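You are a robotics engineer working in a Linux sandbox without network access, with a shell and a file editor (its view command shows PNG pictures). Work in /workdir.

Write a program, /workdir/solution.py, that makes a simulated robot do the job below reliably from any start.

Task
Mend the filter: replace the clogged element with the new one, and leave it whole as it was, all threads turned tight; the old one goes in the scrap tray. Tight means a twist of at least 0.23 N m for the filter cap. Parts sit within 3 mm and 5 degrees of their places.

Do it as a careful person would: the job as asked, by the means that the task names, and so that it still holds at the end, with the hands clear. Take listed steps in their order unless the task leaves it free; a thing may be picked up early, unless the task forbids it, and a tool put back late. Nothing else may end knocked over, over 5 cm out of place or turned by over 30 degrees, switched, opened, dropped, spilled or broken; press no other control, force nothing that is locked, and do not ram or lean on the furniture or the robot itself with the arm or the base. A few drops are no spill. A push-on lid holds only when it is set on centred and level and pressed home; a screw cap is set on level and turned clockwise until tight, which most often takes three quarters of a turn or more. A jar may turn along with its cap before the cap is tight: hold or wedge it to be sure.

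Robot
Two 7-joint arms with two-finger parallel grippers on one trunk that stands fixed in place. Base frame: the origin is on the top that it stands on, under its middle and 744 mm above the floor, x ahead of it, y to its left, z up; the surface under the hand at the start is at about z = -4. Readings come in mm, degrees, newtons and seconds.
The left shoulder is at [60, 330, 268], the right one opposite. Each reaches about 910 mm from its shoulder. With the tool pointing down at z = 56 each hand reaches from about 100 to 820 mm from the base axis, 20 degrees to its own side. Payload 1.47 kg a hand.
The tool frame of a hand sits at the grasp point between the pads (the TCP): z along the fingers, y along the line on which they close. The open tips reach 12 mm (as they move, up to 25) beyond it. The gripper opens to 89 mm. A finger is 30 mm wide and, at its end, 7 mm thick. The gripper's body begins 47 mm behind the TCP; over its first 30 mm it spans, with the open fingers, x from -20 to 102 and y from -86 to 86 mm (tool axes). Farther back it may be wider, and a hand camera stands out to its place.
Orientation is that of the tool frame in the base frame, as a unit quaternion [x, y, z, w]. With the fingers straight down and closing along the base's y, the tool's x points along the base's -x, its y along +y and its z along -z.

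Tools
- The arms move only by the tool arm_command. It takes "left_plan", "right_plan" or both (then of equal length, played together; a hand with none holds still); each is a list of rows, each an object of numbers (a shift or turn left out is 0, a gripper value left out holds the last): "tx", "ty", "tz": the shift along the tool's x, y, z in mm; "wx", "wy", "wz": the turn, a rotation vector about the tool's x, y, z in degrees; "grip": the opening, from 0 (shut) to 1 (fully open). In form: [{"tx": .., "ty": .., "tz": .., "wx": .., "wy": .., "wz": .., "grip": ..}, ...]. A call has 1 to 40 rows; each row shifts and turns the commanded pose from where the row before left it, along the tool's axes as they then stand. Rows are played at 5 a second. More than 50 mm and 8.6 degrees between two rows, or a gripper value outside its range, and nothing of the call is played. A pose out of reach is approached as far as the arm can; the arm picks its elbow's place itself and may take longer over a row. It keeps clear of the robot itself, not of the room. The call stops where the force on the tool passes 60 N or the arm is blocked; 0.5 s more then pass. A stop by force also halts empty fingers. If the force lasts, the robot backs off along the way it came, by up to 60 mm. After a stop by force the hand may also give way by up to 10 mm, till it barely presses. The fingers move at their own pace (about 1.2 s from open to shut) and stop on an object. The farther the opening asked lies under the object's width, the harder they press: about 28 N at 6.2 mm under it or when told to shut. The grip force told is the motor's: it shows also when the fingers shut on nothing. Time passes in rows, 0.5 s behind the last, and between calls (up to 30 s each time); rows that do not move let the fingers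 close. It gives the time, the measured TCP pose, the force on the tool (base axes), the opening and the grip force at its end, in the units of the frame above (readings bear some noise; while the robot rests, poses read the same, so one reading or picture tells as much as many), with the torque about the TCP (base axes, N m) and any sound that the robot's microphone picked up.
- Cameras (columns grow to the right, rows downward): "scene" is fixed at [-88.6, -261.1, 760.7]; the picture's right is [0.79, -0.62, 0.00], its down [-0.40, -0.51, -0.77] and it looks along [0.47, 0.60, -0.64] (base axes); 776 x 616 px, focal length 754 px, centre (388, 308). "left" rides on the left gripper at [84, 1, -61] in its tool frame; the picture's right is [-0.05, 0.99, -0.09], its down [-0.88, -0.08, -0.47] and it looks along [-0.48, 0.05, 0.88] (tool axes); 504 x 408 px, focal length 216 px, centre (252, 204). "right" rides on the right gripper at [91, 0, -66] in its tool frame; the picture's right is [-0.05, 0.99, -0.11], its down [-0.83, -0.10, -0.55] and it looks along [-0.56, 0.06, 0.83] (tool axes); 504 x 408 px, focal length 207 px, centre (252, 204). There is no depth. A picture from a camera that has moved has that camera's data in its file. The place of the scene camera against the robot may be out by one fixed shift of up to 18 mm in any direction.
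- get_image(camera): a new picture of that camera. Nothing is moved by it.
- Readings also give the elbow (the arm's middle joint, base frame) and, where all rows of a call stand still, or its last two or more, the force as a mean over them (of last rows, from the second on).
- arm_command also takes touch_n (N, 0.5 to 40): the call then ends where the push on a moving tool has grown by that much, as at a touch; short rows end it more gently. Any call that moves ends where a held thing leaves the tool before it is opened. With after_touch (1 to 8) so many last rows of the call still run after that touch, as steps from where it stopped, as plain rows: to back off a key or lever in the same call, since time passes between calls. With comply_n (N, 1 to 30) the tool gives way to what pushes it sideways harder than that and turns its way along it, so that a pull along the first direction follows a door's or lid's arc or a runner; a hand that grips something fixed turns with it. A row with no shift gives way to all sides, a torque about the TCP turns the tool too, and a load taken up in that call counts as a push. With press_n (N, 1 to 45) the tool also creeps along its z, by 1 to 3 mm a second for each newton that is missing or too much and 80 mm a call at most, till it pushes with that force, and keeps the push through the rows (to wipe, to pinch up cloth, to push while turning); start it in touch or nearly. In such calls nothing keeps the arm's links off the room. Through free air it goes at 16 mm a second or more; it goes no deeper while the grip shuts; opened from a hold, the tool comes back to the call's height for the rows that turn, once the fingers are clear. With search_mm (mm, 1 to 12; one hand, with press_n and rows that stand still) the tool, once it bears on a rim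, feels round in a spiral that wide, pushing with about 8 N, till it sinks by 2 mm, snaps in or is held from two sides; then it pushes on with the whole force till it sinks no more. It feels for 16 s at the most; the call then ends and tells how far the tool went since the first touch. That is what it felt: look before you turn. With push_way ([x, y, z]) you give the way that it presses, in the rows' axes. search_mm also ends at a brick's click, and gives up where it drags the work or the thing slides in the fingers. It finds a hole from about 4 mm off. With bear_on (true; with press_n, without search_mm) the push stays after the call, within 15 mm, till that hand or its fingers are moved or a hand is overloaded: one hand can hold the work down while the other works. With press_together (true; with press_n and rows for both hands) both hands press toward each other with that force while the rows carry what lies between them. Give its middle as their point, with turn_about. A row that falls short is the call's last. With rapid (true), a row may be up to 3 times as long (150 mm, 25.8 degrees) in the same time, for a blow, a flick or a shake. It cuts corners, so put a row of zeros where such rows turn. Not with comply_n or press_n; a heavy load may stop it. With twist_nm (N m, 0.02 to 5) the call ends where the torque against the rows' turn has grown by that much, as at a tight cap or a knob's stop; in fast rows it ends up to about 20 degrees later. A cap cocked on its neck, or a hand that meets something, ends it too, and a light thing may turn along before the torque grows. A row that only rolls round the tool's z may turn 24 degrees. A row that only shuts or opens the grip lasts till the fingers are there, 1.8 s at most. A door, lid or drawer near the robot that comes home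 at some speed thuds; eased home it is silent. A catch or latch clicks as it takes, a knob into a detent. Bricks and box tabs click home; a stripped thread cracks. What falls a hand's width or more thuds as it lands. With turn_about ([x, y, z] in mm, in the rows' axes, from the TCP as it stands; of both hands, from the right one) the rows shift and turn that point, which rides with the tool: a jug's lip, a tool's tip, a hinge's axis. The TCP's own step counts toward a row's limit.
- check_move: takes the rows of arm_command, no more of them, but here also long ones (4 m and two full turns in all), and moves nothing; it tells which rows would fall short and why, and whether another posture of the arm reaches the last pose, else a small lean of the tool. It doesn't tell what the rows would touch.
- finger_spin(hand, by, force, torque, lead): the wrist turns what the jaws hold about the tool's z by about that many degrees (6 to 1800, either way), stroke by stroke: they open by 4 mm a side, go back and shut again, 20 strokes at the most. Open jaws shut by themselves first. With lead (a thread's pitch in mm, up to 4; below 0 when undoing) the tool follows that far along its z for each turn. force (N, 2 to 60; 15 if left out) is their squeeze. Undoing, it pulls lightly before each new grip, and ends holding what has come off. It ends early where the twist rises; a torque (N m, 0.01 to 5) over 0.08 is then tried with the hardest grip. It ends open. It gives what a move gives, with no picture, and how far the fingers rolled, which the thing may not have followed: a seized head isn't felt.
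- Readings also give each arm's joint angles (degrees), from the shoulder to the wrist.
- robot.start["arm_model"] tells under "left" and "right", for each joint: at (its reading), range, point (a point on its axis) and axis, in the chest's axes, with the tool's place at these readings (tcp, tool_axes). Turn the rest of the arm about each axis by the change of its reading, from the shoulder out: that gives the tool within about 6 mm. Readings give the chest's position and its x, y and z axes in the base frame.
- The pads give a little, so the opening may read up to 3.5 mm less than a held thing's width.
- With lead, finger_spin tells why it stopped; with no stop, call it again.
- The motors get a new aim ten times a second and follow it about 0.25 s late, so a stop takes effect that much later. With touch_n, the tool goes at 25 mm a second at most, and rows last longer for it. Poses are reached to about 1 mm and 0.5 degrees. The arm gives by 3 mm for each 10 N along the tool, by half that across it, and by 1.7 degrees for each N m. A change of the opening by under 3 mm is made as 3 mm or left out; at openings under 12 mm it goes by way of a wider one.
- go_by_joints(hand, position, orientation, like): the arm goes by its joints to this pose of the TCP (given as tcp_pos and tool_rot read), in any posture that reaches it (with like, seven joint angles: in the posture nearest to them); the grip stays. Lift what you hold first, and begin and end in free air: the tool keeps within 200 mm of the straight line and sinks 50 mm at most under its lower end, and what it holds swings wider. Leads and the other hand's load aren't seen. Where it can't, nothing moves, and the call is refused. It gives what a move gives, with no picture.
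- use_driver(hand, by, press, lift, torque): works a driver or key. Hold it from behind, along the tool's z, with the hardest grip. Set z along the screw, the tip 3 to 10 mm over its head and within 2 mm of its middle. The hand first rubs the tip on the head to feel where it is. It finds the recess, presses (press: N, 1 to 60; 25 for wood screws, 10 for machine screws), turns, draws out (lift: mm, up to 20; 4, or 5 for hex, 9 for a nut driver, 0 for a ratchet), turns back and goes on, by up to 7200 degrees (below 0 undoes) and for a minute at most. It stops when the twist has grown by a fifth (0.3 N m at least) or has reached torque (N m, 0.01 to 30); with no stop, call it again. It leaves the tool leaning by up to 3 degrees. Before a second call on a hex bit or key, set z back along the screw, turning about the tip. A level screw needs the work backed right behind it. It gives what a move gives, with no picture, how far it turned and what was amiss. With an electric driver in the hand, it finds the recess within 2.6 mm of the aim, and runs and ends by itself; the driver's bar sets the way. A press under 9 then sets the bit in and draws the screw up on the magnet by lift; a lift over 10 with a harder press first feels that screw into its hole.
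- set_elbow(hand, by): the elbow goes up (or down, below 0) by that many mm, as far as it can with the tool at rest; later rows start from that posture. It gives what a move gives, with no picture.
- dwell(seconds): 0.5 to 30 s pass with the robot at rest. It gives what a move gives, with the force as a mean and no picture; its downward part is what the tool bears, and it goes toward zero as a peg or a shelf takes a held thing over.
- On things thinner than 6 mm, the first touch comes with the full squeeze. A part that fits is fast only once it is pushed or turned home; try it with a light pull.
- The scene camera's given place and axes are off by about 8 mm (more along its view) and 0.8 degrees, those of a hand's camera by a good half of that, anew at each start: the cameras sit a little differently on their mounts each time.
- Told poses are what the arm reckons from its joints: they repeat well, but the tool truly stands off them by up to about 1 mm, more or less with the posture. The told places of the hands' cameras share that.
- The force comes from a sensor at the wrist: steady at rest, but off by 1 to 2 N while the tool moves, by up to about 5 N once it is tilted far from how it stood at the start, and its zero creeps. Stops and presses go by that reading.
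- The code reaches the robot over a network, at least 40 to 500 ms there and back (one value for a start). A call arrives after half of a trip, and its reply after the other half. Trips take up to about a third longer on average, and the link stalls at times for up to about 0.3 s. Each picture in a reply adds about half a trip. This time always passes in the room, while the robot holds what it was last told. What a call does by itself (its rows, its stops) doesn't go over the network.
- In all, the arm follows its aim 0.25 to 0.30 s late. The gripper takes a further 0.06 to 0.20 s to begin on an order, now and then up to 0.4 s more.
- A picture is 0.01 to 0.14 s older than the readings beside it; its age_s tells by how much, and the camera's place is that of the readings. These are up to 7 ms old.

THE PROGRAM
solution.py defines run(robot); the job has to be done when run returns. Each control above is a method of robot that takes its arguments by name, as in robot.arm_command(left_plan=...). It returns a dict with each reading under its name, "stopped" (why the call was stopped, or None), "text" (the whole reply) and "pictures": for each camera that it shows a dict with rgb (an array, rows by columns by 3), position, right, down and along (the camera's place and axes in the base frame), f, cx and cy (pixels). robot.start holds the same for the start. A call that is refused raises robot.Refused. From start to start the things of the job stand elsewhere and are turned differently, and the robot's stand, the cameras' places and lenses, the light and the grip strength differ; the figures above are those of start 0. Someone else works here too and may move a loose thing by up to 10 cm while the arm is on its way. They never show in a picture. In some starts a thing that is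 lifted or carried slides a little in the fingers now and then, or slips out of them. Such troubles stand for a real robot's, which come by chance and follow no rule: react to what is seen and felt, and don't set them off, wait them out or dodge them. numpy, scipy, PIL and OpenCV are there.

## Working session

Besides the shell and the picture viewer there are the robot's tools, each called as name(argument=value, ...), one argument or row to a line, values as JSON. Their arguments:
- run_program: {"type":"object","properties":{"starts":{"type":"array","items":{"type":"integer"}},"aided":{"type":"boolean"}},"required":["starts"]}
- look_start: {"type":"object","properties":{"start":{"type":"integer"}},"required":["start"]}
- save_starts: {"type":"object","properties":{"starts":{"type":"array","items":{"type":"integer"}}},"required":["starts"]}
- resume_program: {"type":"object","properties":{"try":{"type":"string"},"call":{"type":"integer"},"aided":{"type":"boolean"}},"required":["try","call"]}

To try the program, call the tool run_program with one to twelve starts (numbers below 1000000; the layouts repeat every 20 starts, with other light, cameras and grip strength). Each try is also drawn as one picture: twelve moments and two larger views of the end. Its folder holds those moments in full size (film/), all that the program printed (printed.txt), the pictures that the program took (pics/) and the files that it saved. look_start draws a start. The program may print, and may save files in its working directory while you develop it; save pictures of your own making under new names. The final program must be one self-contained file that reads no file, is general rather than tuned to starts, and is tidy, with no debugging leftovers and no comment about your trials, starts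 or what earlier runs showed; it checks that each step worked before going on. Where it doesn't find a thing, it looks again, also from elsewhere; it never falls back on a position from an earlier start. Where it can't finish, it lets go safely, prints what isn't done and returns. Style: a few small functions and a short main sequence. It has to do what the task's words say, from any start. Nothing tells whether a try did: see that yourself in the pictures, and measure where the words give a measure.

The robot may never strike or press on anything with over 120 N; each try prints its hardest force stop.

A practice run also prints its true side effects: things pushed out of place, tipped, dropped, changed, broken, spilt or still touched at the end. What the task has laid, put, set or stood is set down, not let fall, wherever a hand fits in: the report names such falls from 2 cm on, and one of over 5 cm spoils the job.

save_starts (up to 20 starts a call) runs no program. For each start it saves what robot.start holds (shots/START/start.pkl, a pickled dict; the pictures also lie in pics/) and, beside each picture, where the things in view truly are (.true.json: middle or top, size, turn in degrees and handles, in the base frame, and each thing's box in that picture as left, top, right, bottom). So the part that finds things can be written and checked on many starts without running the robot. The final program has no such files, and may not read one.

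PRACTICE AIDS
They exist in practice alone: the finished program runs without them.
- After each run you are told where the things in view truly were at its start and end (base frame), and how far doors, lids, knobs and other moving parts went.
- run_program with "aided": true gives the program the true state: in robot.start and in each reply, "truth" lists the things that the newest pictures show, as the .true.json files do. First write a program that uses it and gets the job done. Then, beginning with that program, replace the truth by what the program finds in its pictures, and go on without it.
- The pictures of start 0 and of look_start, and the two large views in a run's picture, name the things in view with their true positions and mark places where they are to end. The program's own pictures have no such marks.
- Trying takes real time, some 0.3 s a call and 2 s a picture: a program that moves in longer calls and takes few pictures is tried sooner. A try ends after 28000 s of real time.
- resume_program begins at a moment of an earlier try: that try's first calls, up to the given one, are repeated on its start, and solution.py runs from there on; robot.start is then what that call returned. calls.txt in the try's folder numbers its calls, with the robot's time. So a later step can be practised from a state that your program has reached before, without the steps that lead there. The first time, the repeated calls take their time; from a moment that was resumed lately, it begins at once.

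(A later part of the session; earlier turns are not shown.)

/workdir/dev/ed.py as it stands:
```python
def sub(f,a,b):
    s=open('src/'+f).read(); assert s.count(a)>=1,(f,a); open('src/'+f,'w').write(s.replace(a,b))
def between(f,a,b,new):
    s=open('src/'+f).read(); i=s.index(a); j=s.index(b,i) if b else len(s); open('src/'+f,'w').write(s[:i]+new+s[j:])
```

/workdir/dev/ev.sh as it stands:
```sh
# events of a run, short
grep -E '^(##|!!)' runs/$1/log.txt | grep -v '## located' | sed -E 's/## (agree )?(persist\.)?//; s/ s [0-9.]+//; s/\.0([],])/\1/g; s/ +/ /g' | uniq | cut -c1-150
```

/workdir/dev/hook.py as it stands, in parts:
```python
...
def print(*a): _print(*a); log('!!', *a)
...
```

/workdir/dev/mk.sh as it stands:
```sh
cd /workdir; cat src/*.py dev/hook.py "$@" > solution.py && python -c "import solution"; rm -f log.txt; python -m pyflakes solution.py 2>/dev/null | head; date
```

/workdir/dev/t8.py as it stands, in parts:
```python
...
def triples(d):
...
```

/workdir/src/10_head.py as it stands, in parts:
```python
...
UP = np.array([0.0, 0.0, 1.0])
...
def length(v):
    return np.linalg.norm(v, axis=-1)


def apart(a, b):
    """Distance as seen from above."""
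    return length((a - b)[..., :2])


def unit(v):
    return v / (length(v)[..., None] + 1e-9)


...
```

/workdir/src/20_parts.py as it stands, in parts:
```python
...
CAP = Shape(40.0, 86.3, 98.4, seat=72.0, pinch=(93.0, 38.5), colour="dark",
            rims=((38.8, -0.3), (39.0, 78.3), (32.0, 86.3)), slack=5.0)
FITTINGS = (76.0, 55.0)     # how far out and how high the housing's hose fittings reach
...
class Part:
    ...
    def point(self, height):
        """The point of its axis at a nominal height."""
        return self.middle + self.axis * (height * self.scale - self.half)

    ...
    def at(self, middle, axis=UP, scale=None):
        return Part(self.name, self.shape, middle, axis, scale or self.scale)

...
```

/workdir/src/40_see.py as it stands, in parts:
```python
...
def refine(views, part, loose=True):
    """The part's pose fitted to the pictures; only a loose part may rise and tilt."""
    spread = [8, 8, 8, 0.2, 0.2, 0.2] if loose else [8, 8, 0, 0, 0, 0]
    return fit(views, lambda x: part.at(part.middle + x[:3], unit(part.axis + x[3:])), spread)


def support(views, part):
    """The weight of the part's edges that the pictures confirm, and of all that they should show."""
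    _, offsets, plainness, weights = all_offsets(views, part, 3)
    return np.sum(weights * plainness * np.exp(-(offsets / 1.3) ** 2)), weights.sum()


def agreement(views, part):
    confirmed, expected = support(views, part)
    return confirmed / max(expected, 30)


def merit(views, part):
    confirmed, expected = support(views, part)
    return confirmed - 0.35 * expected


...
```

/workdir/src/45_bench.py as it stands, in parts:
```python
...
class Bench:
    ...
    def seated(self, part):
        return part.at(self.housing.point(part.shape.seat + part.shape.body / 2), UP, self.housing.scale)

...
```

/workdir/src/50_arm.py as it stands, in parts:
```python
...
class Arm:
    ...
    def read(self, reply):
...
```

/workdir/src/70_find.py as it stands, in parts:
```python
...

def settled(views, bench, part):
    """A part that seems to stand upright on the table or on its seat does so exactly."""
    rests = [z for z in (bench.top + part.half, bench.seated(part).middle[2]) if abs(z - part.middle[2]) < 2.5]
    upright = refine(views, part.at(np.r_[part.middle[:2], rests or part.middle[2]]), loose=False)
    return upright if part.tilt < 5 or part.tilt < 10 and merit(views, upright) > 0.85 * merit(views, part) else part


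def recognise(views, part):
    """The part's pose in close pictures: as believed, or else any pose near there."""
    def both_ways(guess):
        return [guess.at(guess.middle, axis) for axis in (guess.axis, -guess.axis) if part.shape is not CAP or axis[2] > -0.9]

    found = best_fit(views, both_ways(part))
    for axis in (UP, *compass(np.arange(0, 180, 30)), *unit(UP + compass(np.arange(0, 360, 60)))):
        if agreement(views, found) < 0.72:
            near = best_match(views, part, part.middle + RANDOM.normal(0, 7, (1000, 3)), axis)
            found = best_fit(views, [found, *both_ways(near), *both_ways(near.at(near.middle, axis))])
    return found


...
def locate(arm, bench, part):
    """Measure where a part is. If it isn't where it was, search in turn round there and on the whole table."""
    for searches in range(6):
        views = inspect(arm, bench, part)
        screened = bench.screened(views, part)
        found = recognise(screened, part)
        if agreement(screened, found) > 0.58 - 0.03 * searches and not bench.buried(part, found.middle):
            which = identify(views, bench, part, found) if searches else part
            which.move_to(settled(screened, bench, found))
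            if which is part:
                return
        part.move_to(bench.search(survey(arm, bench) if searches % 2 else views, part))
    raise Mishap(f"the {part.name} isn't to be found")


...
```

```bash
cd /workdir && bash dev/ev.sh 019_start19 | grep -n cap | head -20; for d in runs/019_* runs/018_*; do grep -H 'locate cap' $d/log.txt | awk -F'tilt ' '{split($2,a," "); if (a[1]>8) print}' | cut -c1-200; done | head -30
```

```text
3:take_stock.measure_filter cap foot [319.76 35.27 61.96] tilt 0.0 A 0.83 | true ([320, 36], [61, 161], 0)
4:stock cap foot [319.76 35.27 61.96] tilt 0.0 top -3.058639865002146 cam [ 3.16 0.33 -1.44 0.08 0.13 -0.26] | true ([320, 36], [61, 161], 0)
6:take_off.locate.locate cap foot [319.7 35.08 61.85] tilt 0.3 A 0.79 | true ([320, 36], [61, 161], 0)
7:!! INJECT slip cap [266. 72.1 271.5]
8:!! Trying again: injected slip of the cap
9:take_off.locate.locate cap foot [286.22 50.43 6.13] tilt 38.7 A 0.29 | true ([179, 115], [-3, 98], 180)
10:take_off.locate.locate cap foot [178.18 114.54 18.32] tilt 0.1 A 0.89 | true ([179, 115], [-3, 98], 180)
11:!! Trying again: the cap isn't between the fingers
12:take_off.locate.locate cap foot [178.11 114.46 18.75] tilt 0.2 A 0.90 | true ([179, 115], [-3, 98], 180)
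13:!! Trying again: the cap isn't between the fingers
14:take_off.locate.locate cap foot [178.15 114.5 18.56] tilt 0.1 A 0.89 | true ([179, 115], [-3, 98], 180)
15:!! Trying again: the cap isn't between the fingers
16:take_off.locate.locate cap foot [178.12 114.28 18.52] tilt 0.3 A 0.88 | true ([179, 115], [-3, 98], 180)
17:!! Trying again: the cap isn't between the fingers
18:take_off.locate.locate cap foot [177.99 114.49 18.51] tilt 0.3 A 0.87 | true ([179, 115], [-3, 98], 180)
19:!! Trying again: the cap isn't between the fingers
20:take_off.locate.locate cap foot [178.24 114.18 18.44] tilt 0.1 A 0.88 | true ([179, 115], [-3, 98], 180)
21:!! Trying again: the cap isn't between the fingers
22:take_off.locate.locate cap foot [178.13 114.38 18.36] tilt 0.2 A 0.88 | true ([179, 115], [-3, 98], 180)
23:!! Trying again: the cap isn't between the fingers
runs/019_start0/log.txt:## agree take_off.locate.locate cap foot [276.59 -56.82  76.97] tilt 140.3 s 0.935 A 0.89 | true ([275.0, -27.0], [-26.0, 109.0], 141)
runs/019_start0/log.txt:## agree take_off.locate.locate cap foot [ 597.22 -146.19   32.95] tilt 90.1 s 0.935 A 0.77 | true ([579.0, -104.0], [-18.0, 83.0], 90)
runs/019_start0/log.txt:## agree take_off.locate.locate cap foot [ 666.04 -261.89   32.42] tilt 89.8 s 0.935 A 0.79 | true ([637.0, -226.0], [-18.0, 83.0], 90)
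runs/019_start10/log.txt:## agree take_off.locate.locate cap foot [273.03  22.18  35.19] tilt 9.8 s 1.017 A 0.33 | true ([412.0, 186.0], [-13.0, 81.0], 90)
runs/019_start10/log.txt:## agree take_off.locate.locate cap foot [404.1  136.6   33.71] tilt 89.7 s 1.017 A 0.73 | true ([412.0, 186.0], [-13.0, 81.0], 90)
runs/019_start10/log.txt:## agree take_off.locate.locate cap foot [ 377.23 -345.8    32.  ] tilt 89.0 s 1.017 A 0.72 | true ([381.0, -396.0], [-14.0, 80.0], 90)
runs/019_start11/log.txt:## agree take_off.locate.locate cap foot [555.67 -39.67  26.37] tilt 90.8 s 0.986 A 0.19 | true ([759.0, -265.0], [-20.0, 88.0], 90)
runs/019_start11/log.txt:## agree take_off.locate.locate cap foot [ 808.15 -254.64   31.75] tilt 88.7 s 0.986 A 0.77 | true ([759.0, -265.0], [-20.0, 88.0], 90)
runs/019_start11/log.txt:## agree take_off.locate.locate cap foot [ 592.91 -257.61   33.42] tilt 89.9 s 0.986 A 0.73 | true ([552.0, -231.0], [-21.0, 89.0], 90)
runs/019_start16/log.txt:## agree take_off.locate.locate cap foot [143.55  69.92  -6.08] tilt 69.6 s 0.915 A 0.20 | true ([-587.0, 175.0], [-767.0, -633.0], 141)
runs/019_start16/log.txt:## agree take_off.locate.locate cap foot [265.76  40.25  64.46] tilt 65.2 s 0.915 A 0.36 | true ([-587.0, 175.0], [-767.0, -633.0], 141)
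runs/019_start16/log.txt:## agree take_off.locate.locate cap foot [185.77 234.35 -14.17] tilt 50.6 s 0.915 A 0.32 | true ([-587.0, 175.0], [-767.0, -633.0], 141)
runs/019_start16/log.txt:## agree take_off.locate.locate cap foot [187.79 231.71 -16.16] tilt 52.4 s 0.915 A 0.28 | true ([-587.0, 175.0], [-767.0, -633.0], 141)
runs/019_start16/log.txt:## agree take_off.locate.locate cap foot [242.02 155.83  25.57] tilt 114.2 s 0.915 A 0.38 | true ([-587.0, 175.0], [-767.0, -633.0], 141)
runs/019_start16/log.txt:## agree take_off.locate.locate cap foot [237.74 166.71 -30.98] tilt 37.3 s 0.915 A 0.25 | true ([-587.0, 175.0], [-767.0, -633.0], 141)
runs/019_start16/log.txt:## agree take_off.locate.locate cap foot [169.67 241.79 -23.2 ] tilt 80.4 s 0.915 A 0.29 | true ([-587.0, 175.0], [-767.0, -633.0], 141)
runs/019_start16/log.txt:## agree take_off.locate.locate cap foot [286.1   85.22  49.67] tilt 155.1 s 0.915 A 0.43 | true ([-587.0, 175.0], [-767.0, -633.0], 141)
runs/019_start16/log.txt:## agree take_off.locate.locate cap foot [219.52 146.97  22.72] tilt 109.6 s 0.915 A 0.32 | true ([-587.0, 175.0], [-767.0, -633.0], 141)
runs/019_start16/log.txt:## agree take_off.locate.locate cap foot [185.55 231.85 -17.35] tilt 50.2 s 0.915 A 0.34 | true ([-587.0, 175.0], [-767.0, -633.0], 141)
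runs/019_start16/log.txt:## agree take_off.locate.locate cap foot [211.35 148.47 -13.37] tilt 92.8 s 0.915 A 0.27 | true ([-587.0, 175.0], [-767.0, -633.0], 141)
runs/019_start18/log.txt:## agree take_off.locate.locate cap foot [267.4   61.6   38.97] tilt 89.9 s 0.914 A 0.31 | true ([1226.0, -91.0], [-759.0, -658.0], 90)
runs/019_start18/log.txt:## agree take_off.locate.locate cap foot [311.87 146.76  -7.6 ] tilt 48.3 s 0.914 A 0.27 | true ([1226.0, -91.0], [-759.0, -658.0], 90)
runs/019_start18/log.txt:## agree take_off.locate.locate cap foot [322.87 157.24 -35.6 ] tilt 10.9 s 0.914 A 0.23 | true ([1226.0, -91.0], [-759.0, -658.0], 90)
runs/019_start18/log.txt:## agree take_off.locate.locate cap foot [319.73 163.87 -21.93] tilt 20.7 s 0.914 A 0.23 | true ([1226.0, -91.0], [-759.0, -658.0], 90)
runs/019_start18/log.txt:## agree take_off.locate.locate cap foot [302.7  209.92 -11.82] tilt 45.9 s 0.914 A 0.27 | true ([1226.0, -91.0], [-759.0, -658.0], 90)
runs/019_start18/log.txt:## agree take_off.locate.locate cap foot [289.63 219.39 -26.14] tilt 55.8 s 0.914 A 0.25 | true ([1226.0, -91.0], [-759.0, -658.0], 90)
runs/019_start18/log.txt:## agree take_off.locate.locate cap foot [301.69 208.69  -8.68] tilt 48.1 s 0.914 A 0.27 | true ([1226.0, -91.0], [-759.0, -658.0], 90)
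runs/019_start18/log.txt:## agree take_off.locate.locate cap foot [302.57   2.79  17.84] tilt 8.6 s 0.914 A 0.37 | true ([1226.0, -91.0], [-759.0, -658.0], 90)
runs/019_start19/log.txt:## agree take_off.locate.locate cap foot [286.22  50.43   6.13] tilt 38.7 s 1.006 A 0.29 | true ([179.0, 115.0], [-3.0, 98.0], 180)
runs/019_start5/log.txt:## agree take_off.locate.locate cap foot [303.16 185.05   7.72] tilt 76.7 s 0.961 A 0.23 | true ([125.0, -15.0], [-21.0, 86.0], 90)
```

```bash
cd /workdir && cat > dev/t21.py <<'E'
import sys; A=sys.argv; __name__='x'
exec(open('/workdir/dev/t8.py').read())
USE_LOG=True
for pre in A[1].split(','):
 for d in sorted(glob.glob('/workdir/runs/'+pre)):
  out=[]
  for n,b,part,o,views in triples(d):
    if part.shape is not CAP or o['A']<.6 or len(out)>3: continue
    if o['tilt'] in (0,180): a=UP*(1 if o['tilt']==0 else -1)
    else:
        a=unit(np.array(o['centre'])-o['foot']); part.middle=o['foot']+a*part.half
    f,g=[refine(views,part.at(part.middle,s*a)) for s in(1,-1)]
    out.append('%d:%.2f/%.2f/%d/low %.0f %.0f'%(o['tilt'],agreement(views,f),agreement(views,g),merit(views,f)-merit(views,g),f.middle[2]-f.drop-b.top,g.middle[2]-g.drop-b.top))
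  if out: print(d[-11:],' | '.join(out))
E
python dev/t21.py '019_start0,019_start10,019_start11,019_start19,019_start5,018_start16'
python - <<'E'
exec(open('dev/ed.py').read())
sub('20_parts.py','(32.0, 86.3)), slack','(32.0, 86.3)), rings=((36.0, 0.0),), slack')
E
python dev/t21.py '019_start0,019_start10,019_start11,019_start19,019_start5,018_start16'
```

```text
/019_start0 0:0.81/0.80/3/low 61 54 | 141:0.89/0.74/41/low -5 1 | 90:0.77/0.63/38/low -0 -1 | 90:0.79/0.62/50/low -1 -1
019_start10 0:0.87/0.87/0/low 64 56 | 90:0.73/0.52/57/low -1 -1 | 90:0.72/0.52/57/low -3 -6 | 0:0.88/0.88/0/low 0 -8
019_start11 0:0.84/0.83/1/low 63 56 | 90:0.77/0.74/7/low -3 -3 | 90:0.73/0.57/44/low -1 -3 | 0:0.92/0.93/-1/low 0 -8
019_start19 0:0.78/0.79/-2/low 65 57 | 180:0.90/0.89/1/low 13 21 | 180:0.91/0.91/1/low 14 22 | 180:0.90/0.89/1/low 14 22
/019_start5 0:0.83/0.81/4/low 60 52 | 90:0.73/0.53/56/low -1 -1 | 90:0.70/0.62/20/low -1 -2 | 90:0.75/0.65/25/low -2 -4
018_start16 0:0.76/0.75/2/low 61 54 | 0:0.87/0.87/0/low 0 -7
/019_start0 0:0.81/0.69/2/low 61 54 | 141:0.80/0.74/57/low -5 1 | 90:0.76/0.60/49/low -1 -1 | 90:0.80/0.57/85/low -2 -1
019_start10 0:0.87/0.72/7/low 64 56 | 90:0.73/0.50/71/low -1 -2 | 90:0.71/0.62/28/low -2 -4 | 0:0.88/0.75/2/low 0 -7
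019_start11 0:0.84/0.72/1/low 63 56 | 90:0.77/0.66/6/low -3 -2 | 90:0.73/0.55/57/low -1 -3 | 0:0.92/0.79/0/low 0 -7
019_start19 0:0.78/0.69/-2/low 65 57 | 180:0.79/0.89/10/low 13 21 | 180:0.81/0.91/13/low 13 22 | 180:0.79/0.89/11/low 13 22
/019_start5 0:0.83/0.68/11/low 60 53 | 90:0.73/0.53/51/low -0 -1 | 90:0.70/0.62/20/low -1 -2 | 90:0.74/0.65/24/low -1 -4
018_start16 0:0.76/0.66/1/low 61 54 | 0:0.87/0.75/-3/low 0 -7
```

```bash
cd /workdir && python - <<'E'
exec(open('dev/ed.py').read())
sub('20_parts.py','(32.0, 86.3)), rings=((36.0, 0.0),), slack','(32.0, 86.3)), slack')
between('70_find.py','def settled','def recognise','''def settled(views, bench, part):
    """A part that seems to stand on the table or on its seat does so exactly; a cap that seems to hover is on its head."""
    if part.shape is CAP and part.tilt < 5 and 12 < part.point(0)[2] - bench.top < 30:
        return part.at(np.r_[part.middle[:2], bench.top + CAP.height * part.scale - part.half], -UP)
    rests = [z for z in (bench.top + part.half, bench.seated(part).middle[2]) if abs(z - part.middle[2]) < 2.5]
    upright = refine(views, part.at(np.r_[part.middle[:2], rests or part.middle[2]]), loose=False)
    return upright if part.tilt < 5 or part.tilt < 10 and merit(views, upright) > 0.85 * merit(views, part) else part


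''')
sub('70_find.py','0.58 - 0.03 * searches','0.68 - 0.04 * searches')
sub('40_see.py','''def merit(views, part):
    confirmed, expected = support(views, part)
    return confirmed - 0.35 * expected''','''def merit(views, part):
    """How much speaks for a pose; in doubt, a part is the right way up."""
    confirmed, expected = support(views, part)
    return confirmed - 0.35 * expected + 3 * part.axis[2]''')
E
cat > dev/t22.py <<'E'
# merit flip margins of discs
import sys; A=sys.argv; __name__='x'
exec(open('/workdir/dev/t8.py').read())
for d in sorted(glob.glob('/workdir/runs/'+A[2]+'*')):
  out=[]
  for n,b,part,o,views in triples(d):
    if A[1] not in part.name or o['A']<.6 or len(out)>7: continue
    if length(part.middle-o['foot'])>45 or apart(part.middle,o['foot'])>8: part.middle=o['foot']+UP*6*np.cos(np.radians(o['seen_tilt']))
    f=recognise(views,part); g=refine(views,f.at(f.middle,-f.axis))
    out.append('%d/%d %.2f %d'%(o['tilt'],f.tilt,agreement(views,f),merit(views,f)-merit(views,g)))
  if out: print(d[-11:],' | '.join(out))
E
python dev/t22.py strainer 019; python dev/t22.py retainer 019; python dev/t22.py retainer 018;  python dev/t22.py strainer 018
```

```text
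/019_start0 0/0 0.85 16 | 0/1 0.88 33 | 0/0 0.91 49 | 0/0 0.85 25
019_start10 0/0 0.89 17 | 0/0 0.89 23 | 0/0 0.89 26 | 180/179 0.88 61 | 180/179 0.87 37 | 180/179 0.84 61 | 180/179 0.85 68 | 180/179 0.84 72
019_start11 0/0 0.91 16 | 0/0 0.91 24 | 0/0 0.89 18 | 0/179 0.84 61 | 0/179 0.83 63 | 180/179 0.85 67 | 180/179 0.83 62 | 180/179 0.82 61
019_start13 0/0 0.91 29 | 0/0 0.92 29 | 0/0 0.90 28 | 0/0 0.92 22
/019_start3 0/0 0.86 25 | 0/0 0.89 24 | 0/0 0.89 29 | 180/179 0.83 60 | 180/179 0.84 71 | 180/179 0.84 71 | 180/179 0.85 74 | 180/179 0.83 62
/019_start6 0/0 0.87 26 | 0/0 0.86 18 | 0/0 0.87 12 | 0/0 0.88 19
/019_start7 0/0 0.93 48 | 0/0 0.91 36 | 0/0 0.93 42 | 180/178 0.91 77 | 180/179 0.89 50 | 159/179 0.85 77 | 159/177 0.88 69 | 180/179 0.88 69
/019_start0 0/0 0.97 34 | 0/2 0.95 34 | 0/1 0.96 38 | 0/0 0.97 33
019_start10 0/1 0.97 35 | 0/2 0.96 36
019_start11 0/0 0.97 37 | 0/0 0.97 37
019_start13 0/0 0.95 34 | 0/2 0.95 33 | 0/0 0.96 35 | 0/0 0.96 33
/019_start2 0/0 0.98 36
/019_start3 0/1 0.95 37 | 90/92 0.71 3 | 90/90 0.89 31 | 0/3 0.93 35
/019_start6 0/1 0.97 36 | 0/1 0.97 36 | 0/0 0.98 37 | 0/1 0.97 36 | 0/2 0.96 36 | 0/3 0.94 36
/019_start7 0/1 0.95 34 | 0/0 0.98 37
/018_start0 0/1 0.97 35 | 0/3 0.95 36 | 0/3 0.96 34 | 0/0 0.96 34
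/018_start1 0/1 0.97 37 | 180/177 0.95 42 | 0/1 0.98 38 | 0/1 0.97 37 | 0/1 0.98 37 | 0/1 0.98 37 | 0/1 0.96 36
018_start10 0/1 0.93 35 | 0/1 0.96 36 | 0/1 0.95 35 | 0/1 0.96 35 | 0/0 0.97 34 | 0/0 0.97 35 | 0/0 0.98 35 | 0/0 0.98 35
018_start14 0/0 0.98 37 | 0/1 0.98 37 | 0/1 0.96 37 | 0/0 0.97 37
018_start16 0/1 0.92 31 | 0/1 0.97 35
018_start18 0/1 0.97 37 | 0/1 0.92 34 | 0/1 0.97 36 | 0/178 0.94 43 | 0/178 0.94 43 | 0/177 0.94 41 | 0/178 0.93 39 | 180/177 0.92 39
018_start19 0/2 0.97 37 | 0/1 0.97 36
/018_start6 0/1 0.97 36 | 0/1 0.96 36 | 0/2 0.97 37 | 0/1 0.93 33 | 0/4 0.94 37 | 0/1 0.97 37
/018_start8 0/1 0.96 35 | 0/0 0.96 34 | 0/1 0.97 36 | 0/0 0.97 36 | 0/1 0.95 35
/018_start0 0/0 0.85 19 | 0/0 0.88 25 | 0/0 0.89 21 | 0/0 0.83 20
/018_start1 0/0 0.92 27 | 0/0 0.93 38 | 0/0 0.93 41 | 0/0 0.94 32 | 0/0 0.93 36 | 0/0 0.91 8 | 0/0 0.91 27
018_start10 0/0 0.89 17 | 0/0 0.93 38 | 0/0 0.92 45 | 0/0 0.89 21
018_start14 0/0 0.92 30 | 0/0 0.90 13 | 0/0 0.89 21 | 0/0 0.91 33 | 0/0 0.90 28 | 0/0 0.92 29
018_start16 0/0 0.77 35 | 0/1 0.85 43 | 0/1 0.87 40 | 0/1 0.84 34 | 0/1 0.83 33 | 0/2 0.85 25 | 0/1 0.85 24 | 0/0 0.84 23
018_start18 0/0 0.86 16 | 0/0 0.88 22 | 0/0 0.91 30 | 0/0 0.85 22 | 0/0 0.86 26 | 0/0 0.87 22
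018_start19 0/0 0.82 21 | 0/0 0.87 19
/018_start6 0/0 0.87 16 | 0/0 0.84 17 | 0/0 0.86 28 | 0/0 0.87 19 | 0/0 0.86 19
/018_start8 0/0 0.85 19 | 0/0 0.85 25 | 0/0 0.85 12 | 0/0 0.84 21
```

```bash
cd /workdir && python - <<'E'
exec(open('dev/ed.py').read())
sub('40_see.py','+ 3 * part.axis[2]','+ 6 * part.axis[2]')
E
timeout 500 python dev/smoke.py 1 | tail -5; bash dev/mk.sh; df -h /workdir | tail -1; du -sh runs
```

```text
Trying again: the new element didn't go home
Trying again: the new element isn't between the fingers
The filter is mended.
586 calls
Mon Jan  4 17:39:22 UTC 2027
/dev/vda        252G  4.9G   77G   6% /
3.4G	runs
```

run_program(
  starts=[100,101,102,103,104,105,106,107,108,109,110,111],
  aided=true,
)

```text
start 100: the program ran to its end; ended at 893 s after 530 calls; force stops 0; side effects: none; picture: runs/021_start100/film.png
truly, at the start (base frame, mm): new element middle [270.0, 303.0, 32.0], turned -62.0 degrees; filter cap middle [291.0, 160.0, 103.0], turned 177.0 degrees; diesel scrap top [379.0, 22.0, 0.0], turned -79.0 degrees; scrap tray middle [379.0, 22.0, 8.0], turned -79.0 degrees
truly, at the end (base frame, mm): new element middle [290.0, 160.0, 72.0], turned -26.0 degrees; filter cap middle [291.0, 160.0, 101.0], turned -13.0 degrees; clogged element middle [380.0, 26.0, 36.0], turned -55.0 degrees; diesel scrap top [380.0, 23.0, 0.0], turned -79.0 degrees; scrap tray middle [380.0, 23.0, 8.0], turned -79.0 degrees
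Trying again: stopped in row 27 (right hand): the held thing left the tool; the commanded pose is now the measured one
Trying again: the new element slid in the fingers
Trying again: something is in the way of the new element
Trying again: the new element slid in the fingers
Trying again: the new element slid in the fingers
The filter is mended.

start 101: the program ran to its end; ended at 780 s after 418 calls; force stops 0; side effects: none; picture: runs/021_start101/film.png
truly, at the start (base frame, mm): new element middle [220.0, 249.0, 37.0], turned -85.0 degrees; filter cap middle [245.0, 57.0, 109.0], turned -93.0 degrees; diesel scrap top [258.0, -142.0, 3.0], turned -64.0 degrees; leaflet middle [534.0, -79.0, 135.0], turned -99.0 degrees; scrap tray middle [258.0, -142.0, 11.0], turned -64.0 degrees
truly, at the end (base frame, mm): new element middle [245.0, 57.0, 78.0], turned -36.0 degrees; filter cap middle [245.0, 57.0, 109.0], turned -88.0 degrees; clogged element middle [260.0, -140.0, 41.0], turned -113.0 degrees; diesel scrap top [258.0, -142.0, 3.0], turned -64.0 degrees; leaflet middle [534.0, -79.0, 135.0], turned -99.0 degrees; scrap tray middle [258.0, -142.0, 11.0], turned -64.0 degrees
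Trying again: the cap slid in the fingers
Trying again: stopped in row 17 (right hand): the held thing left the tool; the commanded pose is now the measured one
The filter is mended.

start 102: the program ran to its end; ended at 847 s after 410 calls; force stops 0; side effects: none; picture: runs/021_start102/film.png
truly, at the start (base frame, mm): new element middle [248.0, 217.0, 35.0], turned -62.0 degrees; filter cap middle [240.0, 89.0, 114.0], turned 160.0 degrees; diesel scrap top [170.0, -172.0, -2.0], turned -129.0 degrees; leaflet middle [549.0, -45.0, 122.0], turned -79.0 degrees
truly, at the end (base frame, mm): new element middle [241.0, 89.0, 79.0], turned -67.0 degrees; filter cap middle [240.0, 89.0, 112.0], turned -69.0 degrees; clogged element middle [169.0, -175.0, 39.0], turned -133.0 degrees; diesel scrap top [170.0, -171.0, -2.0], turned -129.0 degrees; leaflet middle [549.0, -45.0, 122.0], turned -79.0 degrees; scrap tray middle [170.0, -171.0, 6.0], turned -129.0 degrees
The filter is mended.

start 103: the program ran to its end; ended at 727 s after 421 calls; force stops 0; side effects: none; picture: runs/021_start103/film.png
truly, at the start (base frame, mm): new element middle [204.0, 47.0, 33.0], turned 153.0 degrees; filter cap middle [318.0, -91.0, 113.0], turned -129.0 degrees; diesel scrap top [164.0, -174.0, -5.0], turned -53.0 degrees; leaflet middle [545.0, -92.0, 120.0], turned -107.0 degrees
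truly, at the end (base frame, mm): new element middle [318.0, -91.0, 77.0], turned 127.0 degrees; filter cap middle [318.0, -91.0, 110.0], turned 12.0 degrees; clogged element middle [166.0, -174.0, 36.0], turned -85.0 degrees; diesel scrap top [164.0, -174.0, -5.0], turned -53.0 degrees; leaflet middle [545.0, -92.0, 120.0], turned -107.0 degrees; scrap tray middle [164.0, -174.0, 3.0], turned -53.0 degrees
The filter is mended.

start 104: the program ran to its end; ended at 742 s after 426 calls; force stops 0; side effects: none; picture: runs/021_start104/film.png
truly, at the start (base frame, mm): new element middle [117.0, 116.0, 28.0], turned 55.0 degrees; filter cap middle [274.0, 120.0, 96.0], turned -86.0 degrees; diesel scrap top [135.0, -2.0, -3.0], turned -95.0 degrees; leaflet middle [491.0, 187.0, 130.0], turned -90.0 degrees; scrap tray middle [135.0, -2.0, 6.0], turned -95.0 degrees
truly, at the end (base frame, mm): filter cap middle [274.0, 120.0, 96.0], turned -48.0 degrees; clogged element middle [130.0, -1.0, 33.0], turned -154.0 degrees; diesel scrap top [135.0, -1.0, -3.0], turned -95.0 degrees; leaflet middle [491.0, 187.0, 130.0], turned -90.0 degrees; scrap tray middle [135.0, -1.0, 6.0], turned -95.0 degrees
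The filter is mended.

start 105: the program ran to its end; ended at 739 s after 454 calls; force stops 0; side effects: none; picture: runs/021_start105/film.png
truly, at the start (base frame, mm): new element middle [352.0, 145.0, 32.0], turned -95.0 degrees; filter cap middle [311.0, 35.0, 102.0], turned -81.0 degrees; diesel scrap top [257.0, -143.0, -1.0], turned -96.0 degrees; leaflet middle [612.0, 63.0, 119.0], turned -68.0 degrees; scrap tray middle [257.0, -143.0, 8.0], turned -96.0 degrees
truly, at the end (base frame, mm): new element middle [311.0, 35.0, 73.0], turned -85.0 degrees; filter cap middle [311.0, 35.0, 102.0], turned -148.0 degrees; clogged element middle [260.0, -144.0, 36.0], turned -94.0 degrees; diesel scrap top [258.0, -143.0, -1.0], turned -96.0 degrees; scrap tray middle [258.0, -143.0, 8.0], turned -96.0 degrees; leaflet middle [612.0, 63.0, 119.0], turned -68.0 degrees
Trying again: the new element isn't between the fingers
The filter is mended.

start 106: the program ran to its end; ended at 719 s after 419 calls; force stops 0; side effects: none; picture: runs/021_start106/film.png
truly, at the start (base frame, mm): new element middle [233.0, 207.0, 38.0], turned 95.0 degrees; filter cap middle [178.0, 78.0, 112.0], turned -75.0 degrees; diesel scrap top [151.0, -142.0, 2.0], turned -101.0 degrees; leaflet middle [439.0, 210.0, 134.0], turned -76.0 degrees
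truly, at the end (base frame, mm): new element middle [179.0, 78.0, 81.0], turned -38.0 degrees; filter cap middle [178.0, 78.0, 112.0], turned -178.0 degrees; clogged element middle [150.0, -145.0, 41.0], turned -85.0 degrees; diesel scrap top [151.0, -141.0, 2.0], turned -101.0 degrees; leaflet middle [439.0, 210.0, 134.0], turned -76.0 degrees; scrap tray middle [151.0, -141.0, 10.0], turned -101.0 degrees
The filter is mended.

start 107: the program ran to its end; ended at 806 s after 437 calls; force stops 0; side effects: none; picture: runs/021_start107/film.png
truly, at the start (base frame, mm): new element middle [291.0, 237.0, 36.0], turned -55.0 degrees; filter cap middle [293.0, 33.0, 113.0], turned -93.0 degrees; diesel scrap top [175.0, -171.0, 0.0], turned -69.0 degrees; leaflet middle [506.0, 109.0, 132.0], turned -91.0 degrees; scrap tray middle [175.0, -171.0, 8.0], turned -69.0 degrees
truly, at the end (base frame, mm): new element middle [294.0, 34.0, 80.0], turned 10.0 degrees; filter cap middle [293.0, 33.0, 113.0], turned -13.0 degrees; clogged element middle [175.0, -170.0, 40.0], turned 160.0 degrees; diesel scrap top [175.0, -171.0, 0.0], turned -69.0 degrees; leaflet middle [506.0, 109.0, 132.0], turned -91.0 degrees; scrap tray middle [175.0, -171.0, 8.0], turned -69.0 degrees
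The filter is mended.

start 108: the program ran to its end; ended at 811 s after 427 calls; force stops 0; side effects: none; picture: runs/021_start108/film.png
truly, at the start (base frame, mm): new element middle [348.0, 191.0, 38.0], turned 57.0 degrees; filter cap middle [297.0, 18.0, 114.0], turned 95.0 degrees; diesel scrap top [239.0, -214.0, 4.0], turned -145.0 degrees; leaflet middle [633.0, -14.0, 139.0], turned -104.0 degrees; scrap tray middle [239.0, -214.0, 13.0], turned -145.0 degrees
truly, at the end (base frame, mm): new element middle [297.0, 18.0, 81.0], turned 47.0 degrees; filter cap middle [297.0, 18.0, 112.0], turned 179.0 degrees; clogged element middle [235.0, -215.0, 43.0], turned -161.0 degrees; diesel scrap top [239.0, -214.0, 4.0], turned -145.0 degrees; scrap tray middle [239.0, -214.0, 13.0], turned -145.0 degrees; leaflet middle [633.0, -14.0, 139.0], turned -104.0 degrees
Trying again: stopped in row 7 (right hand): the held thing left the tool; the commanded pose is now the measured one
The filter is mended.

start 109: the program ran to its end; ended at 974 s after 470 calls; force stops 1, the hardest at 60 N; side effects: none; picture: runs/021_start109/film.png
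truly, at the start (base frame, mm): new element middle [291.0, 277.0, 32.0], turned -120.0 degrees; filter cap middle [258.0, 139.0, 106.0], turned -88.0 degrees; diesel scrap top [160.0, -12.0, -2.0], turned -104.0 degrees; leaflet middle [500.0, 159.0, 133.0], turned -92.0 degrees; scrap tray middle [160.0, -12.0, 6.0], turned -104.0 degrees
truly, at the end (base frame, mm): new element middle [259.0, 140.0, 75.0], turned 178.0 degrees; filter cap middle [258.0, 139.0, 106.0], turned 120.0 degrees; clogged element middle [160.0, -10.0, 36.0], turned -127.0 degrees; diesel scrap top [160.0, -12.0, -2.0], turned -104.0 degrees; leaflet middle [500.0, 159.0, 133.0], turned -92.0 degrees; scrap tray middle [160.0, -12.0, 6.0], turned -104.0 degrees
Trying again: stopped in row 13 (right hand): the force on the tool passed its limit at 60 N (the readings are from after the stop); the commanded pose is now the measured one
The filter is mended.

start 110: the program ran to its end; ended at 725 s after 424 calls; force stops 0; side effects: none; picture: runs/021_start110/film.png
truly, at the start (base frame, mm): new element middle [348.0, 116.0, 33.0], turned 95.0 degrees; filter cap middle [274.0, 22.0, 108.0], turned -88.0 degrees; diesel scrap top [255.0, -221.0, -2.0], turned -71.0 degrees; leaflet middle [582.0, -54.0, 137.0], turned -93.0 degrees; scrap tray middle [255.0, -221.0, 7.0], turned -71.0 degrees
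truly, at the end (base frame, mm): new element middle [274.0, 23.0, 76.0], turned 97.0 degrees; filter cap middle [274.0, 22.0, 108.0], turned 13.0 degrees; clogged element middle [254.0, -221.0, 37.0], turned -147.0 degrees; diesel scrap top [255.0, -221.0, -2.0], turned -71.0 degrees; leaflet middle [582.0, -54.0, 137.0], turned -93.0 degrees; scrap tray middle [255.0, -221.0, 7.0], turned -71.0 degrees
The filter is mended.

start 111: the program ran to its end; ended at 756 s after 443 calls; force stops 0; side effects: none; picture: runs/021_start111/film.png
truly, at the start (base frame, mm): new element middle [418.0, -11.0, 33.0], turned 7.0 degrees; filter cap middle [535.0, 24.0, 107.0], turned 111.0 degrees; diesel scrap top [798.0, -21.0, -1.0], turned -35.0 degrees; leaflet middle [631.0, 284.0, 129.0], turned 5.0 degrees
truly, at the end (base frame, mm): new element middle [535.0, 25.0, 75.0], turned 17.0 degrees; filter cap middle [535.0, 24.0, 106.0], turned 59.0 degrees; clogged element middle [801.0, -19.0, 37.0], turned 47.0 degrees; diesel scrap top [798.0, -21.0, -1.0], turned -35.0 degrees
Trying again: stopped in row 12 (right hand): the held thing left the tool; the commanded pose is now the measured one
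The filter is mended.
```

```bash
cd /workdir; grep -n -B12 -A12 'passed its limit' runs/021_start109/log.txt | grep -v 'every row' | cut -c1-220 | head -40; echo; bash dev/ev.sh 021_start100 | tail -32
```

```text
352-315 pick.close_on.grip t 647.2 [299.8, -11.0, 126.5] F [1.2, 0.5, 0.7] Tz -0.01 w 56.0 0.1 j [61, -5, -8, 140, -1, 44, -89]  
353-316 install.pick.close_on t 652.0 [300.4, -10.6, 38.4] F [1.3, 0.3, 0.8] Tz -0.01 w 56.0 0.1 j [60, 8, -6, 144, 2, 28, -91]  
354-317 install.pick.close_on t 654.4 [299.5, -11.6, 21.1] F [1.0, 0.4, 0.5] Tz -0.01 w 56.0 0.0 j [59, 11, -6, 144, 2, 25, -92]  
355-318 close_on.grips.grip t 656.2 [299.5, -11.6, 21.3] F [1.0, 0.3, 0.9] Tz -0.01 w 36.5 27.7 j [59, 11, -6, 144, 2, 25, -92]  
357-320 install.carry_to.approach t 661.8 [300.1, -11.7, 181.0] F [1.5, 0.7, 0.1] Tz -0.01 w 36.5 27.3 j [58, -10, -5, 136, -1, 54, -89]  
358-321 install.carry_to.approach t 664.9 [258.7, 140.1, 181.0] F [1.4, 0.4, 0.5] Tz -0.01 w 36.5 27.9 j [63, 10, 4, 113, -1, 57, 1]  
359-322 check_hold.grips.grip t 666.1 [258.8, 139.9, 181.2] F [1.4, 0.5, 0.4] Tz -0.02 w 36.5 28.0 j [63, 10, 4, 113, -1, 57, 0]  
360-323 install.check_hold PIC
361-324 install.push_home.lower t 668.8 [258.3, 138.5, 168.4] F [1.3, 0.5, 0.7] Tz -0.01 w 36.5 28.0 j [67, 11, 0, 114, 0, 56, 0]  
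362-325 install.push_home.lower t 670.1 [258.8, 139.9, 168.6] F [1.2, 0.5, 0.5] Tz -0.01 w 36.5 27.7 j [67, 11, 0, 113, 0, 56, 0]  
363-326 install.push_home.lower t 673.5 [258.5, 139.9, 148.2] F [1.3, 0.8, 1.7] Tz -0.01 w 36.5 28.3 j [67, 13, 0, 115, 0, 53, 0] stopped in row 13 (right hand): the force on the tool passed {'stops so far': '1, the hard
364:!! Trying again: stopped in row 13 (right hand): the force on the tool passed its limit at 60 N (the readings are from after the stop); the commanded pose is now the measured one
365-327 regain.grips.grip t 674.6 [258.5, 139.8, 148.2] F [1.2, 0.7, 1.3] Tz -0.01 w 36.5 28.2 j [67, 13, 0, 115, 0, 53, 0]  {'stops so far': '1, the hardest at 60 N'}
367-329 install.set_aside.approach t 677.4 [258.9, 139.7, 181.3] F [1.2, 0.7, 0.5] Tz -0.02 w 36.5 27.8 j [67, 10, 0, 112, 0, 58, 0]  {'stops so far': '1, the hardest at 60 N'}
368-330 install.set_aside.approach t 679.9 [219.1, 290.6, 181.7] F [1.0, 0.6, 0.6] Tz -0.01 w 36.5 27.8 j [77, 37, -3, 73, 2, 70, 60]  {'stops so far': '1, the hardest at 60 N'}
369-331 check_hold.grips.grip t 681.1 [219.1, 290.5, 181.6] F [1.2, 0.5, 0.4] Tz -0.01 w 36.5 28.0 j [77, 37, -3, 73, 2, 70, 59]  {'stops so far': '1, the hardest at 60 N'}
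370-332 install.set_aside.check_hold PIC
371-333 set_aside.set_down.lower t 689.0 [219.7, 290.2, 42.1] F [1.3, 0.6, 0.8] Tz 0.0 w 36.0 28.1 j [78, 45, -4, 82, 4, 52, 58]  {'stops so far': '1, the hardest at 60 N'}
372-334 set_aside.set_down.lower t 692.9 [219.5, 290.9, 21.2] F [1.2, 0.2, 1.6] Tz 0.0 w 36.0 28.1 j [78, 48, -4, 82, 3, 51, 58] stopped in row 15 (right hand): the force on the tool change {'stops so far': '1, the harde
373-## lower -0.1 [-0.45  0.91 -0.1 ]
374-335 set_down.release.grip t 694.4 [219.6, 291.0, 21.2] F [1.4, 0.6, 0.9] Tz -0.01 w 49.9 0.1 j [78, 48, -4, 82, 3, 51, 58]  {'stops so far': '1, the hardest at 60 N'}
375-336 set_aside.set_down.release t 696.5 [219.6, 291.2, 61.1] F [1.1, 0.9, 0.6] Tz -0.01 w 49.9 0.1 j [78, 44, -4, 81, 3, 55, 59]  {'stops so far': '1, the hardest at 60 N'}

!! Trying again: the new element slid in the fingers
install.set_aside.check_hold new element foot [379.42 289.59 104.25] tilt 8.7 A 0.61 | true ([373, 288], [92, 177], 11)
install.set_aside.check_hold new element foot [379.86 289.78 121.91] tilt 0.2 A 0.46 | true ([373, 288], [92, 177], 11)
lower 27.6 [ 0.54 0.31 27.6 ]
!! Trying again: something is in the way of the new element
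install.set_aside.check_hold new element foot [260.3 408.16 92.31] tilt 9.2 A 0.93 | true ([259, 403], [86, 169], 9)
install.set_aside.check_hold new element foot [260.76 410.45 115.22] tilt 0.5 A 0.19 | true ([259, 403], [86, 169], 9)
!! Trying again: the new element slid in the fingers
lower 0.97 [0.16 0.45 0.97]
install.locate new element foot [380.85 290.31 -3.32] tilt 0.2 A 0.92 | true ([381, 291], [-4, 68], 0)
scrap.locate clogged element foot [380.47 25.47 0.73] tilt 0.0 A 0.85 | true ([380, 26], [0, 72], 0)
install.locate new element foot [380.94 290.05 -3.19] tilt 0.5 A 0.90 | true ([381, 291], [-4, 68], 0)
install.check_hold new element foot [291.36 158.15 113.77] tilt 1.7 A 0.86 | true ([292, 157], [111, 186], 2)
install.check_hold new element foot [290.49 160.12 114.97] tilt 0.5 A 0.23 | true ([292, 157], [111, 186], 2)
!! Trying again: the new element slid in the fingers
lower 1.89 [0. 0.4 1.89]
install.locate new element foot [280.52 310.41 -3.43] tilt 0.2 A 0.93 | true ([280, 310], [-4, 68], 0)
scrap.locate clogged element foot [380.42 25.84 0.63] tilt 0.2 A 0.87 | true ([380, 26], [0, 72], 0)
install.locate new element foot [280.55 310.41 -3.22] tilt 0.3 A 0.92 | true ([280, 310], [-4, 68], 0)
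lower -0.37 [-0.36 0.36 -0.37]
install.locate new element foot [290.38 160.15 36.52] tilt 0.1 A 0.88 | true ([290, 160], [35, 108], 0)
install.locate strainer foot [140.49 -29.96 -3.73] tilt 0.4 A 0.92 | true ([140, -30], [-4, 12], 0)
lower -0.31 [-0.16 0.55 -0.31]
install.locate strainer foot [290.62 160.48 103.61] tilt 0.2 A 0.91 | true ([291, 160], [103, 119], 0)
install.locate retainer foot [243.38 -25.65 -3.57] tilt 1.0 A 0.96 | true ([243, -26], [-4, 8], 0)
lower -0.07 [ 0.5 1.27 -0.07]
install.locate retainer foot [290.95 160.19 114.76] tilt 0.3 A 0.97 | true ([291, 160], [115, 127], 0)
install.locate cap foot [140.29 110.58 -3.35] tilt 0.1 A 0.93 | true ([140, 111], [-4, 89], 0)
lower -0.54 [ 0.22 0.02 -0.54]
install.locate cap foot [290.66 159.61 63.6 ] tilt 0.1 A 0.86 | true ([291, 160], [63, 155], 0)
feel 147.44
!! The filter is mended.
```

```bash
cd /workdir && bash dev/ev.sh 021_start109 | tail -22; bash dev/ev.sh 021_start100 | head -32 | tail -16; grep -n '^326 ' runs/021_start109/calls.txt; sed -n '325,329p' runs/021_start109/calls.txt | cut -c1-400;  bash dev/ev.sh 021_start105 | grep -B3 -A4 between
```

```text
scrap.locate clogged element foot [258.51 139.03 36.64] tilt 0.4 A 0.83 | true ([259, 139], [36, 114], 0)
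lower 0.25 [0.14 0.77 0.25]
scrap.locate clogged element foot [160.08 -9.65 -1.97] tilt 0.2 A 0.89 | true ([160, -10], [-2, 75], 0)
install.locate new element foot [291.97 277.2 -5.97] tilt 0.2 A 0.92 | true ([291, 277], [-7, 71], 0)
lower -0.25 [ 0.4 0.32 -0.25]
install.locate new element foot [258.55 139.74 36.14] tilt 0.1 A 0.89 | true ([258, 140], [36, 114], 0)
install.locate strainer foot [ 600.63 -229.49 -6.42] tilt 0.8 A 0.91 | true ([600, -230], [-7, 11], 0)
lower -0.01 [ 0.83 0.74 -0.01]
install.locate strainer foot [259.42 139.96 108.47] tilt 0.2 A 0.91 | true ([259, 140], [109, 126], 0)
install.locate retainer foot [299.94 -10.97 -6.37] tilt 0.9 A 0.97 | true ([300, -11], [-7, 7], 0)
!! Trying again: stopped in row 13 (right hand): the force on the tool passed its limit at 60 N (the readings are from after the stop); the commanded 
lower -0.1 [-0.45 0.91 -0.1 ]
install.locate retainer foot [219.33 291.8 -6.8 ] tilt 2.8 A 0.96 | true ([219, 292], [-7, 7], 0)
install.locate strainer foot [259.04 139.56 108.53] tilt 0.2 A 0.90 | true ([259, 139], [109, 126], 0)
install.locate retainer foot [219.52 291.88 -6.65] tilt 0.4 A 0.95 | true ([219, 292], [-7, 7], 0)
lower 0.15 [0.29 0.3 0.15]
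install.locate retainer foot [259.34 139.73 120.35] tilt 0.5 A 0.96 | true ([259, 139], [121, 134], 0)
install.locate cap foot [ 319.71 -130.11 -5.82] tilt 0.3 A 0.90 | true ([320, -130], [-7, 93], 0)
lower -1.96 [ 0.03 -0.29 -1.96]
install.locate cap foot [258.81 139.34 64.33] tilt 0.2 A 0.82 | true ([258, 139], [64, 163], 0)
feel 155.74
!! The filter is mended.
scrap.locate clogged element foot [380.56 25.76 1.21] tilt 0.1 A 0.87 | true ([380, 26], [0, 72], 0)
install.locate new element foot [270.06 303.46 -3.41] tilt 0.1 A 0.92 | true ([270, 303], [-4, 68], 0)
install.check_hold new element foot [293.86 161.52 111.88] tilt 10.2 A 0.52 | true ([290, 160], [89, 162], 1)
install.check_hold new element foot [290.73 160.38 115.01] tilt 0.3 A 0.32 | true ([290, 160], [89, 162], 1)
!! Trying again: the new element slid in the fingers
install.set_aside.check_hold new element foot [379.42 289.59 104.25] tilt 8.7 A 0.61 | true ([373, 288], [92, 177], 11)
install.set_aside.check_hold new element foot [379.86 289.78 121.91] tilt 0.2 A 0.46 | true ([373, 288], [92, 177], 11)
lower 27.6 [ 0.54 0.31 27.6 ]
!! Trying again: something is in the way of the new element
install.set_aside.check_hold new element foot [260.3 408.16 92.31] tilt 9.2 A 0.93 | true ([259, 403], [86, 169], 9)
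install.set_aside.check_hold new element foot [260.76 410.45 115.22] tilt 0.5 A 0.19 | true ([259, 403], [86, 169], 9)
!! Trying again: the new element slid in the fingers
lower 0.97 [0.16 0.45 0.97]
install.locate new element foot [380.85 290.31 -3.32] tilt 0.2 A 0.92 | true ([381, 291], [-4, 68], 0)
scrap.locate clogged element foot [380.47 25.47 0.73] tilt 0.0 A 0.85 | true ([380, 26], [0, 72], 0)
install.locate new element foot [380.94 290.05 -3.19] tilt 0.5 A 0.90 | true ([381, 291], [-4, 68], 0)
326:326 673.5 s arm_command
325 670.1 s arm_command
326 673.5 s arm_command
327 674.6 s arm_command
328 675.3 s check_move
329 677.4 s arm_command
lower 0.52 [0.32 0.63 0.52]
scrap.locate clogged element foot [ 260.15 -144.26 -0.29] tilt 0.1 A 0.88 | true ([260, -144], [-1, 73], 0)
install.locate new element foot [352.31 145. -4.12] tilt 0.1 A 0.94 | true ([352, 145], [-5, 69], 0)
!! Trying again: the new element isn't between the fingers
install.locate new element foot [354.02 155.73 4.18] tilt 57.0 A 0.25 | true ([394, 223], [-5, 69], 0)
install.locate new element foot [393.93 223.01 -4.09] tilt 0.1 A 0.94 | true ([394, 223], [-5, 69], 0)
scrap.locate clogged element foot [ 260.19 -144.17 0.03] tilt 0.1 A 0.90 | true ([260, -144], [-1, 73], 0)
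install.locate new element foot [394.45 222.77 -4.25] tilt 0.2 A 0.92 | true ([394, 223], [-5, 69], 0)
```

```bash
cd /workdir && grep -h 'passed its limit\|force on the tool passed' runs/*/log.txt | grep -v '^!!' | cut -c1-120 | head -20; for s in 100 101 108 111; do echo == $s; grep -B2 -A7 '!! .*held thing left' runs/021_start$s/log.txt | grep -v 'CHECK\|inspect' | cut -c1-150;  bash dev/ev.sh 021_start$s | grep -B1 -A2 'held thing'; done
```

```text
326 install.push_home.lower t 673.5 [258.5, 139.9, 148.2] F [1.3, 0.8, 1.7] Tz -0.01 w 36.5 28.3 j [67, 13, 0, 115, 0, 5
== 100
132 take_off.set_aside.check_hold PIC
133 set_aside.set_down.lower t 221.8 [240.9, -29.5, 42.1] F [-0.2, 0.3, 0.2] Tz 0.01 w 0.5 0.8 j [55, 0, 4, 154, 0, 26, 0] stopped in row 27 (right ha
!! Trying again: stopped in row 27 (right hand): the held thing left the tool; the commanded pose is now the measured one
134 regain.grips.grip t 222.6 [240.8, -29.6, 42.0] F [-0.3, 0.4, 0.2] Tz 0.01 w 0.0 21.9 j [55, 0, 4, 154, 0, 26, 0]  
135 regain.grip t 223.9 [240.9, -29.5, 42.0] F [-0.2, 0.3, 0.4] Tz 0.01 w 14.0 0.0 j [55, 0, 4, 154, 0, 26, 0]  
take_off.locate retainer foot [290.59 159.6 114.97] tilt 0.4 A 0.96 | true ([291, 160], [115, 127], 0)
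!! Trying again: stopped in row 27 (right hand): the held thing left the tool; the commanded pose is now the measured one
take_off.locate retainer foot [243.39 -25.85 -3.2 ] tilt 0.7 A 0.97 | true ([243, -26], [-4, 8], 0)
take_off.locate strainer foot [290.71 159.87 103.52] tilt 0.2 A 0.92 | true ([291, 160], [103, 119], 0)
== 101
177 take_off.set_aside.approach t 315.7 [245.4, 57.2, 166.2] F [0.4, -0.2, -0.5] Tz 0.0 w 46.8 27.6 j [52, -3, 13, 131, 1, 52, -1]  
178 take_off.set_aside.approach t 320.0 [139.9, 170.6, 166.3] F [0.5, -0.2, -0.2] Tz 0.0 w 35.5 1.0 j [63, 11, 19, 114, -4, 55, -102] stopped in row 1
!! Trying again: stopped in row 17 (right hand): the held thing left the tool; the commanded pose is now the measured one
179 regain.grips.grip t 321.1 [140.0, 170.6, 166.1] F [0.4, -0.2, -0.3] Tz 0.0 w 0.0 20.1 j [63, 11, 19, 114, -4, 55, -102]  
180 regain.grip t 322.4 [140.0, 170.6, 166.1] F [0.5, -0.2, -0.1] Tz 0.0 w 13.9 0.1 j [63, 11, 19, 114, -4, 55, -102]  
take_off.locate strainer foot [245.29 57.07 111.23] tilt 0.4 A 0.84 | true ([245, 57], [111, 128], 0)
!! Trying again: stopped in row 17 (right hand): the held thing left the tool; the commanded pose is now the measured one
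take_off.locate strainer foot [116.25 168.01 0.17] tilt 0.4 A 0.92 | true ([116, 167], [-1, 16], 0)
scrap.locate clogged element foot [245.06 56.92 41.39] tilt 0.0 A 0.86 | true ([245, 56], [40, 116], 0)
== 108
200 scrap.carry_to.approach t 359.0 [297.9, 21.0, 156.1] F [0.2, 0.3, -0.1] Tz 0.02 w 28.1 1.6 j [60, 8, -4, 118, 1, 69, -1] stopped in row 7 (right h
!! Trying again: stopped in row 7 (right hand): the held thing left the tool; the commanded pose is now the measured one
201 regain.grips.grip t 360.1 [297.9, 21.1, 156.0] F [0.3, 0.3, -0.1] Tz 0.01 w 0.0 19.4 j [60, 8, -4, 118, 1, 69, -1]  
202 regain.grip t 361.5 [297.8, 21.0, 155.9] F [0.3, 0.3, 0.0] Tz 0.02 w 14.0 0.1 j [60, 8, -4, 118, 1, 69, -1]  
scrap.locate clogged element foot [296.83 18.29 42.42] tilt 0.1 A 0.85 | true ([297, 18], [42, 120], 0)
!! Trying again: stopped in row 7 (right hand): the held thing left the tool; the commanded pose is now the measured one
scrap.locate clogged element foot [296.41 18.95 42.22] tilt 0.2 A 0.86 | true ([297, 18], [42, 120], 0)
lower 1.03 [0.6 0.42 1.03]
== 111
343 install.carry_to.approach t 571.5 [641.3, -109.6, 192.7] F [0.2, 0.4, 0.1] Tz -0.01 w 16.1 1.2 j [10, 32, 14, 79, -8, 70, 5] stopped in row 12 (ri
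!! Trying again: stopped in row 12 (right hand): the held thing left the tool; the commanded pose is now the measured one
344 regain.grips.grip t 572.3 [641.2, -109.5, 192.6] F [0.3, 0.3, 0.0] Tz -0.01 w 0.0 21.9 j [11, 32, 14, 79, -8, 70, 5]  
345 regain.grip t 573.6 [641.2, -109.5, 192.5] F [0.1, 0.3, 0.1] Tz -0.01 w 14.1 0.0 j [11, 32, 14, 79, -8, 70, 5]  
install.locate cap foot [ 640.8 -109.95 -3.72] tilt 0.1 A 0.87 | true ([641, -110], [-5, 93], 0)
!! Trying again: stopped in row 12 (right hand): the held thing left the tool; the commanded pose is now the measured one
install.locate cap foot [ 633.23 -133.07 -3.87] tilt 0.1 A 0.91 | true ([633, -133], [-5, 93], 0)
install.locate retainer foot [533.58 24.7 120.72] tilt 0.5 A 0.98 | true ([534, 25], [120, 133], 0)
```

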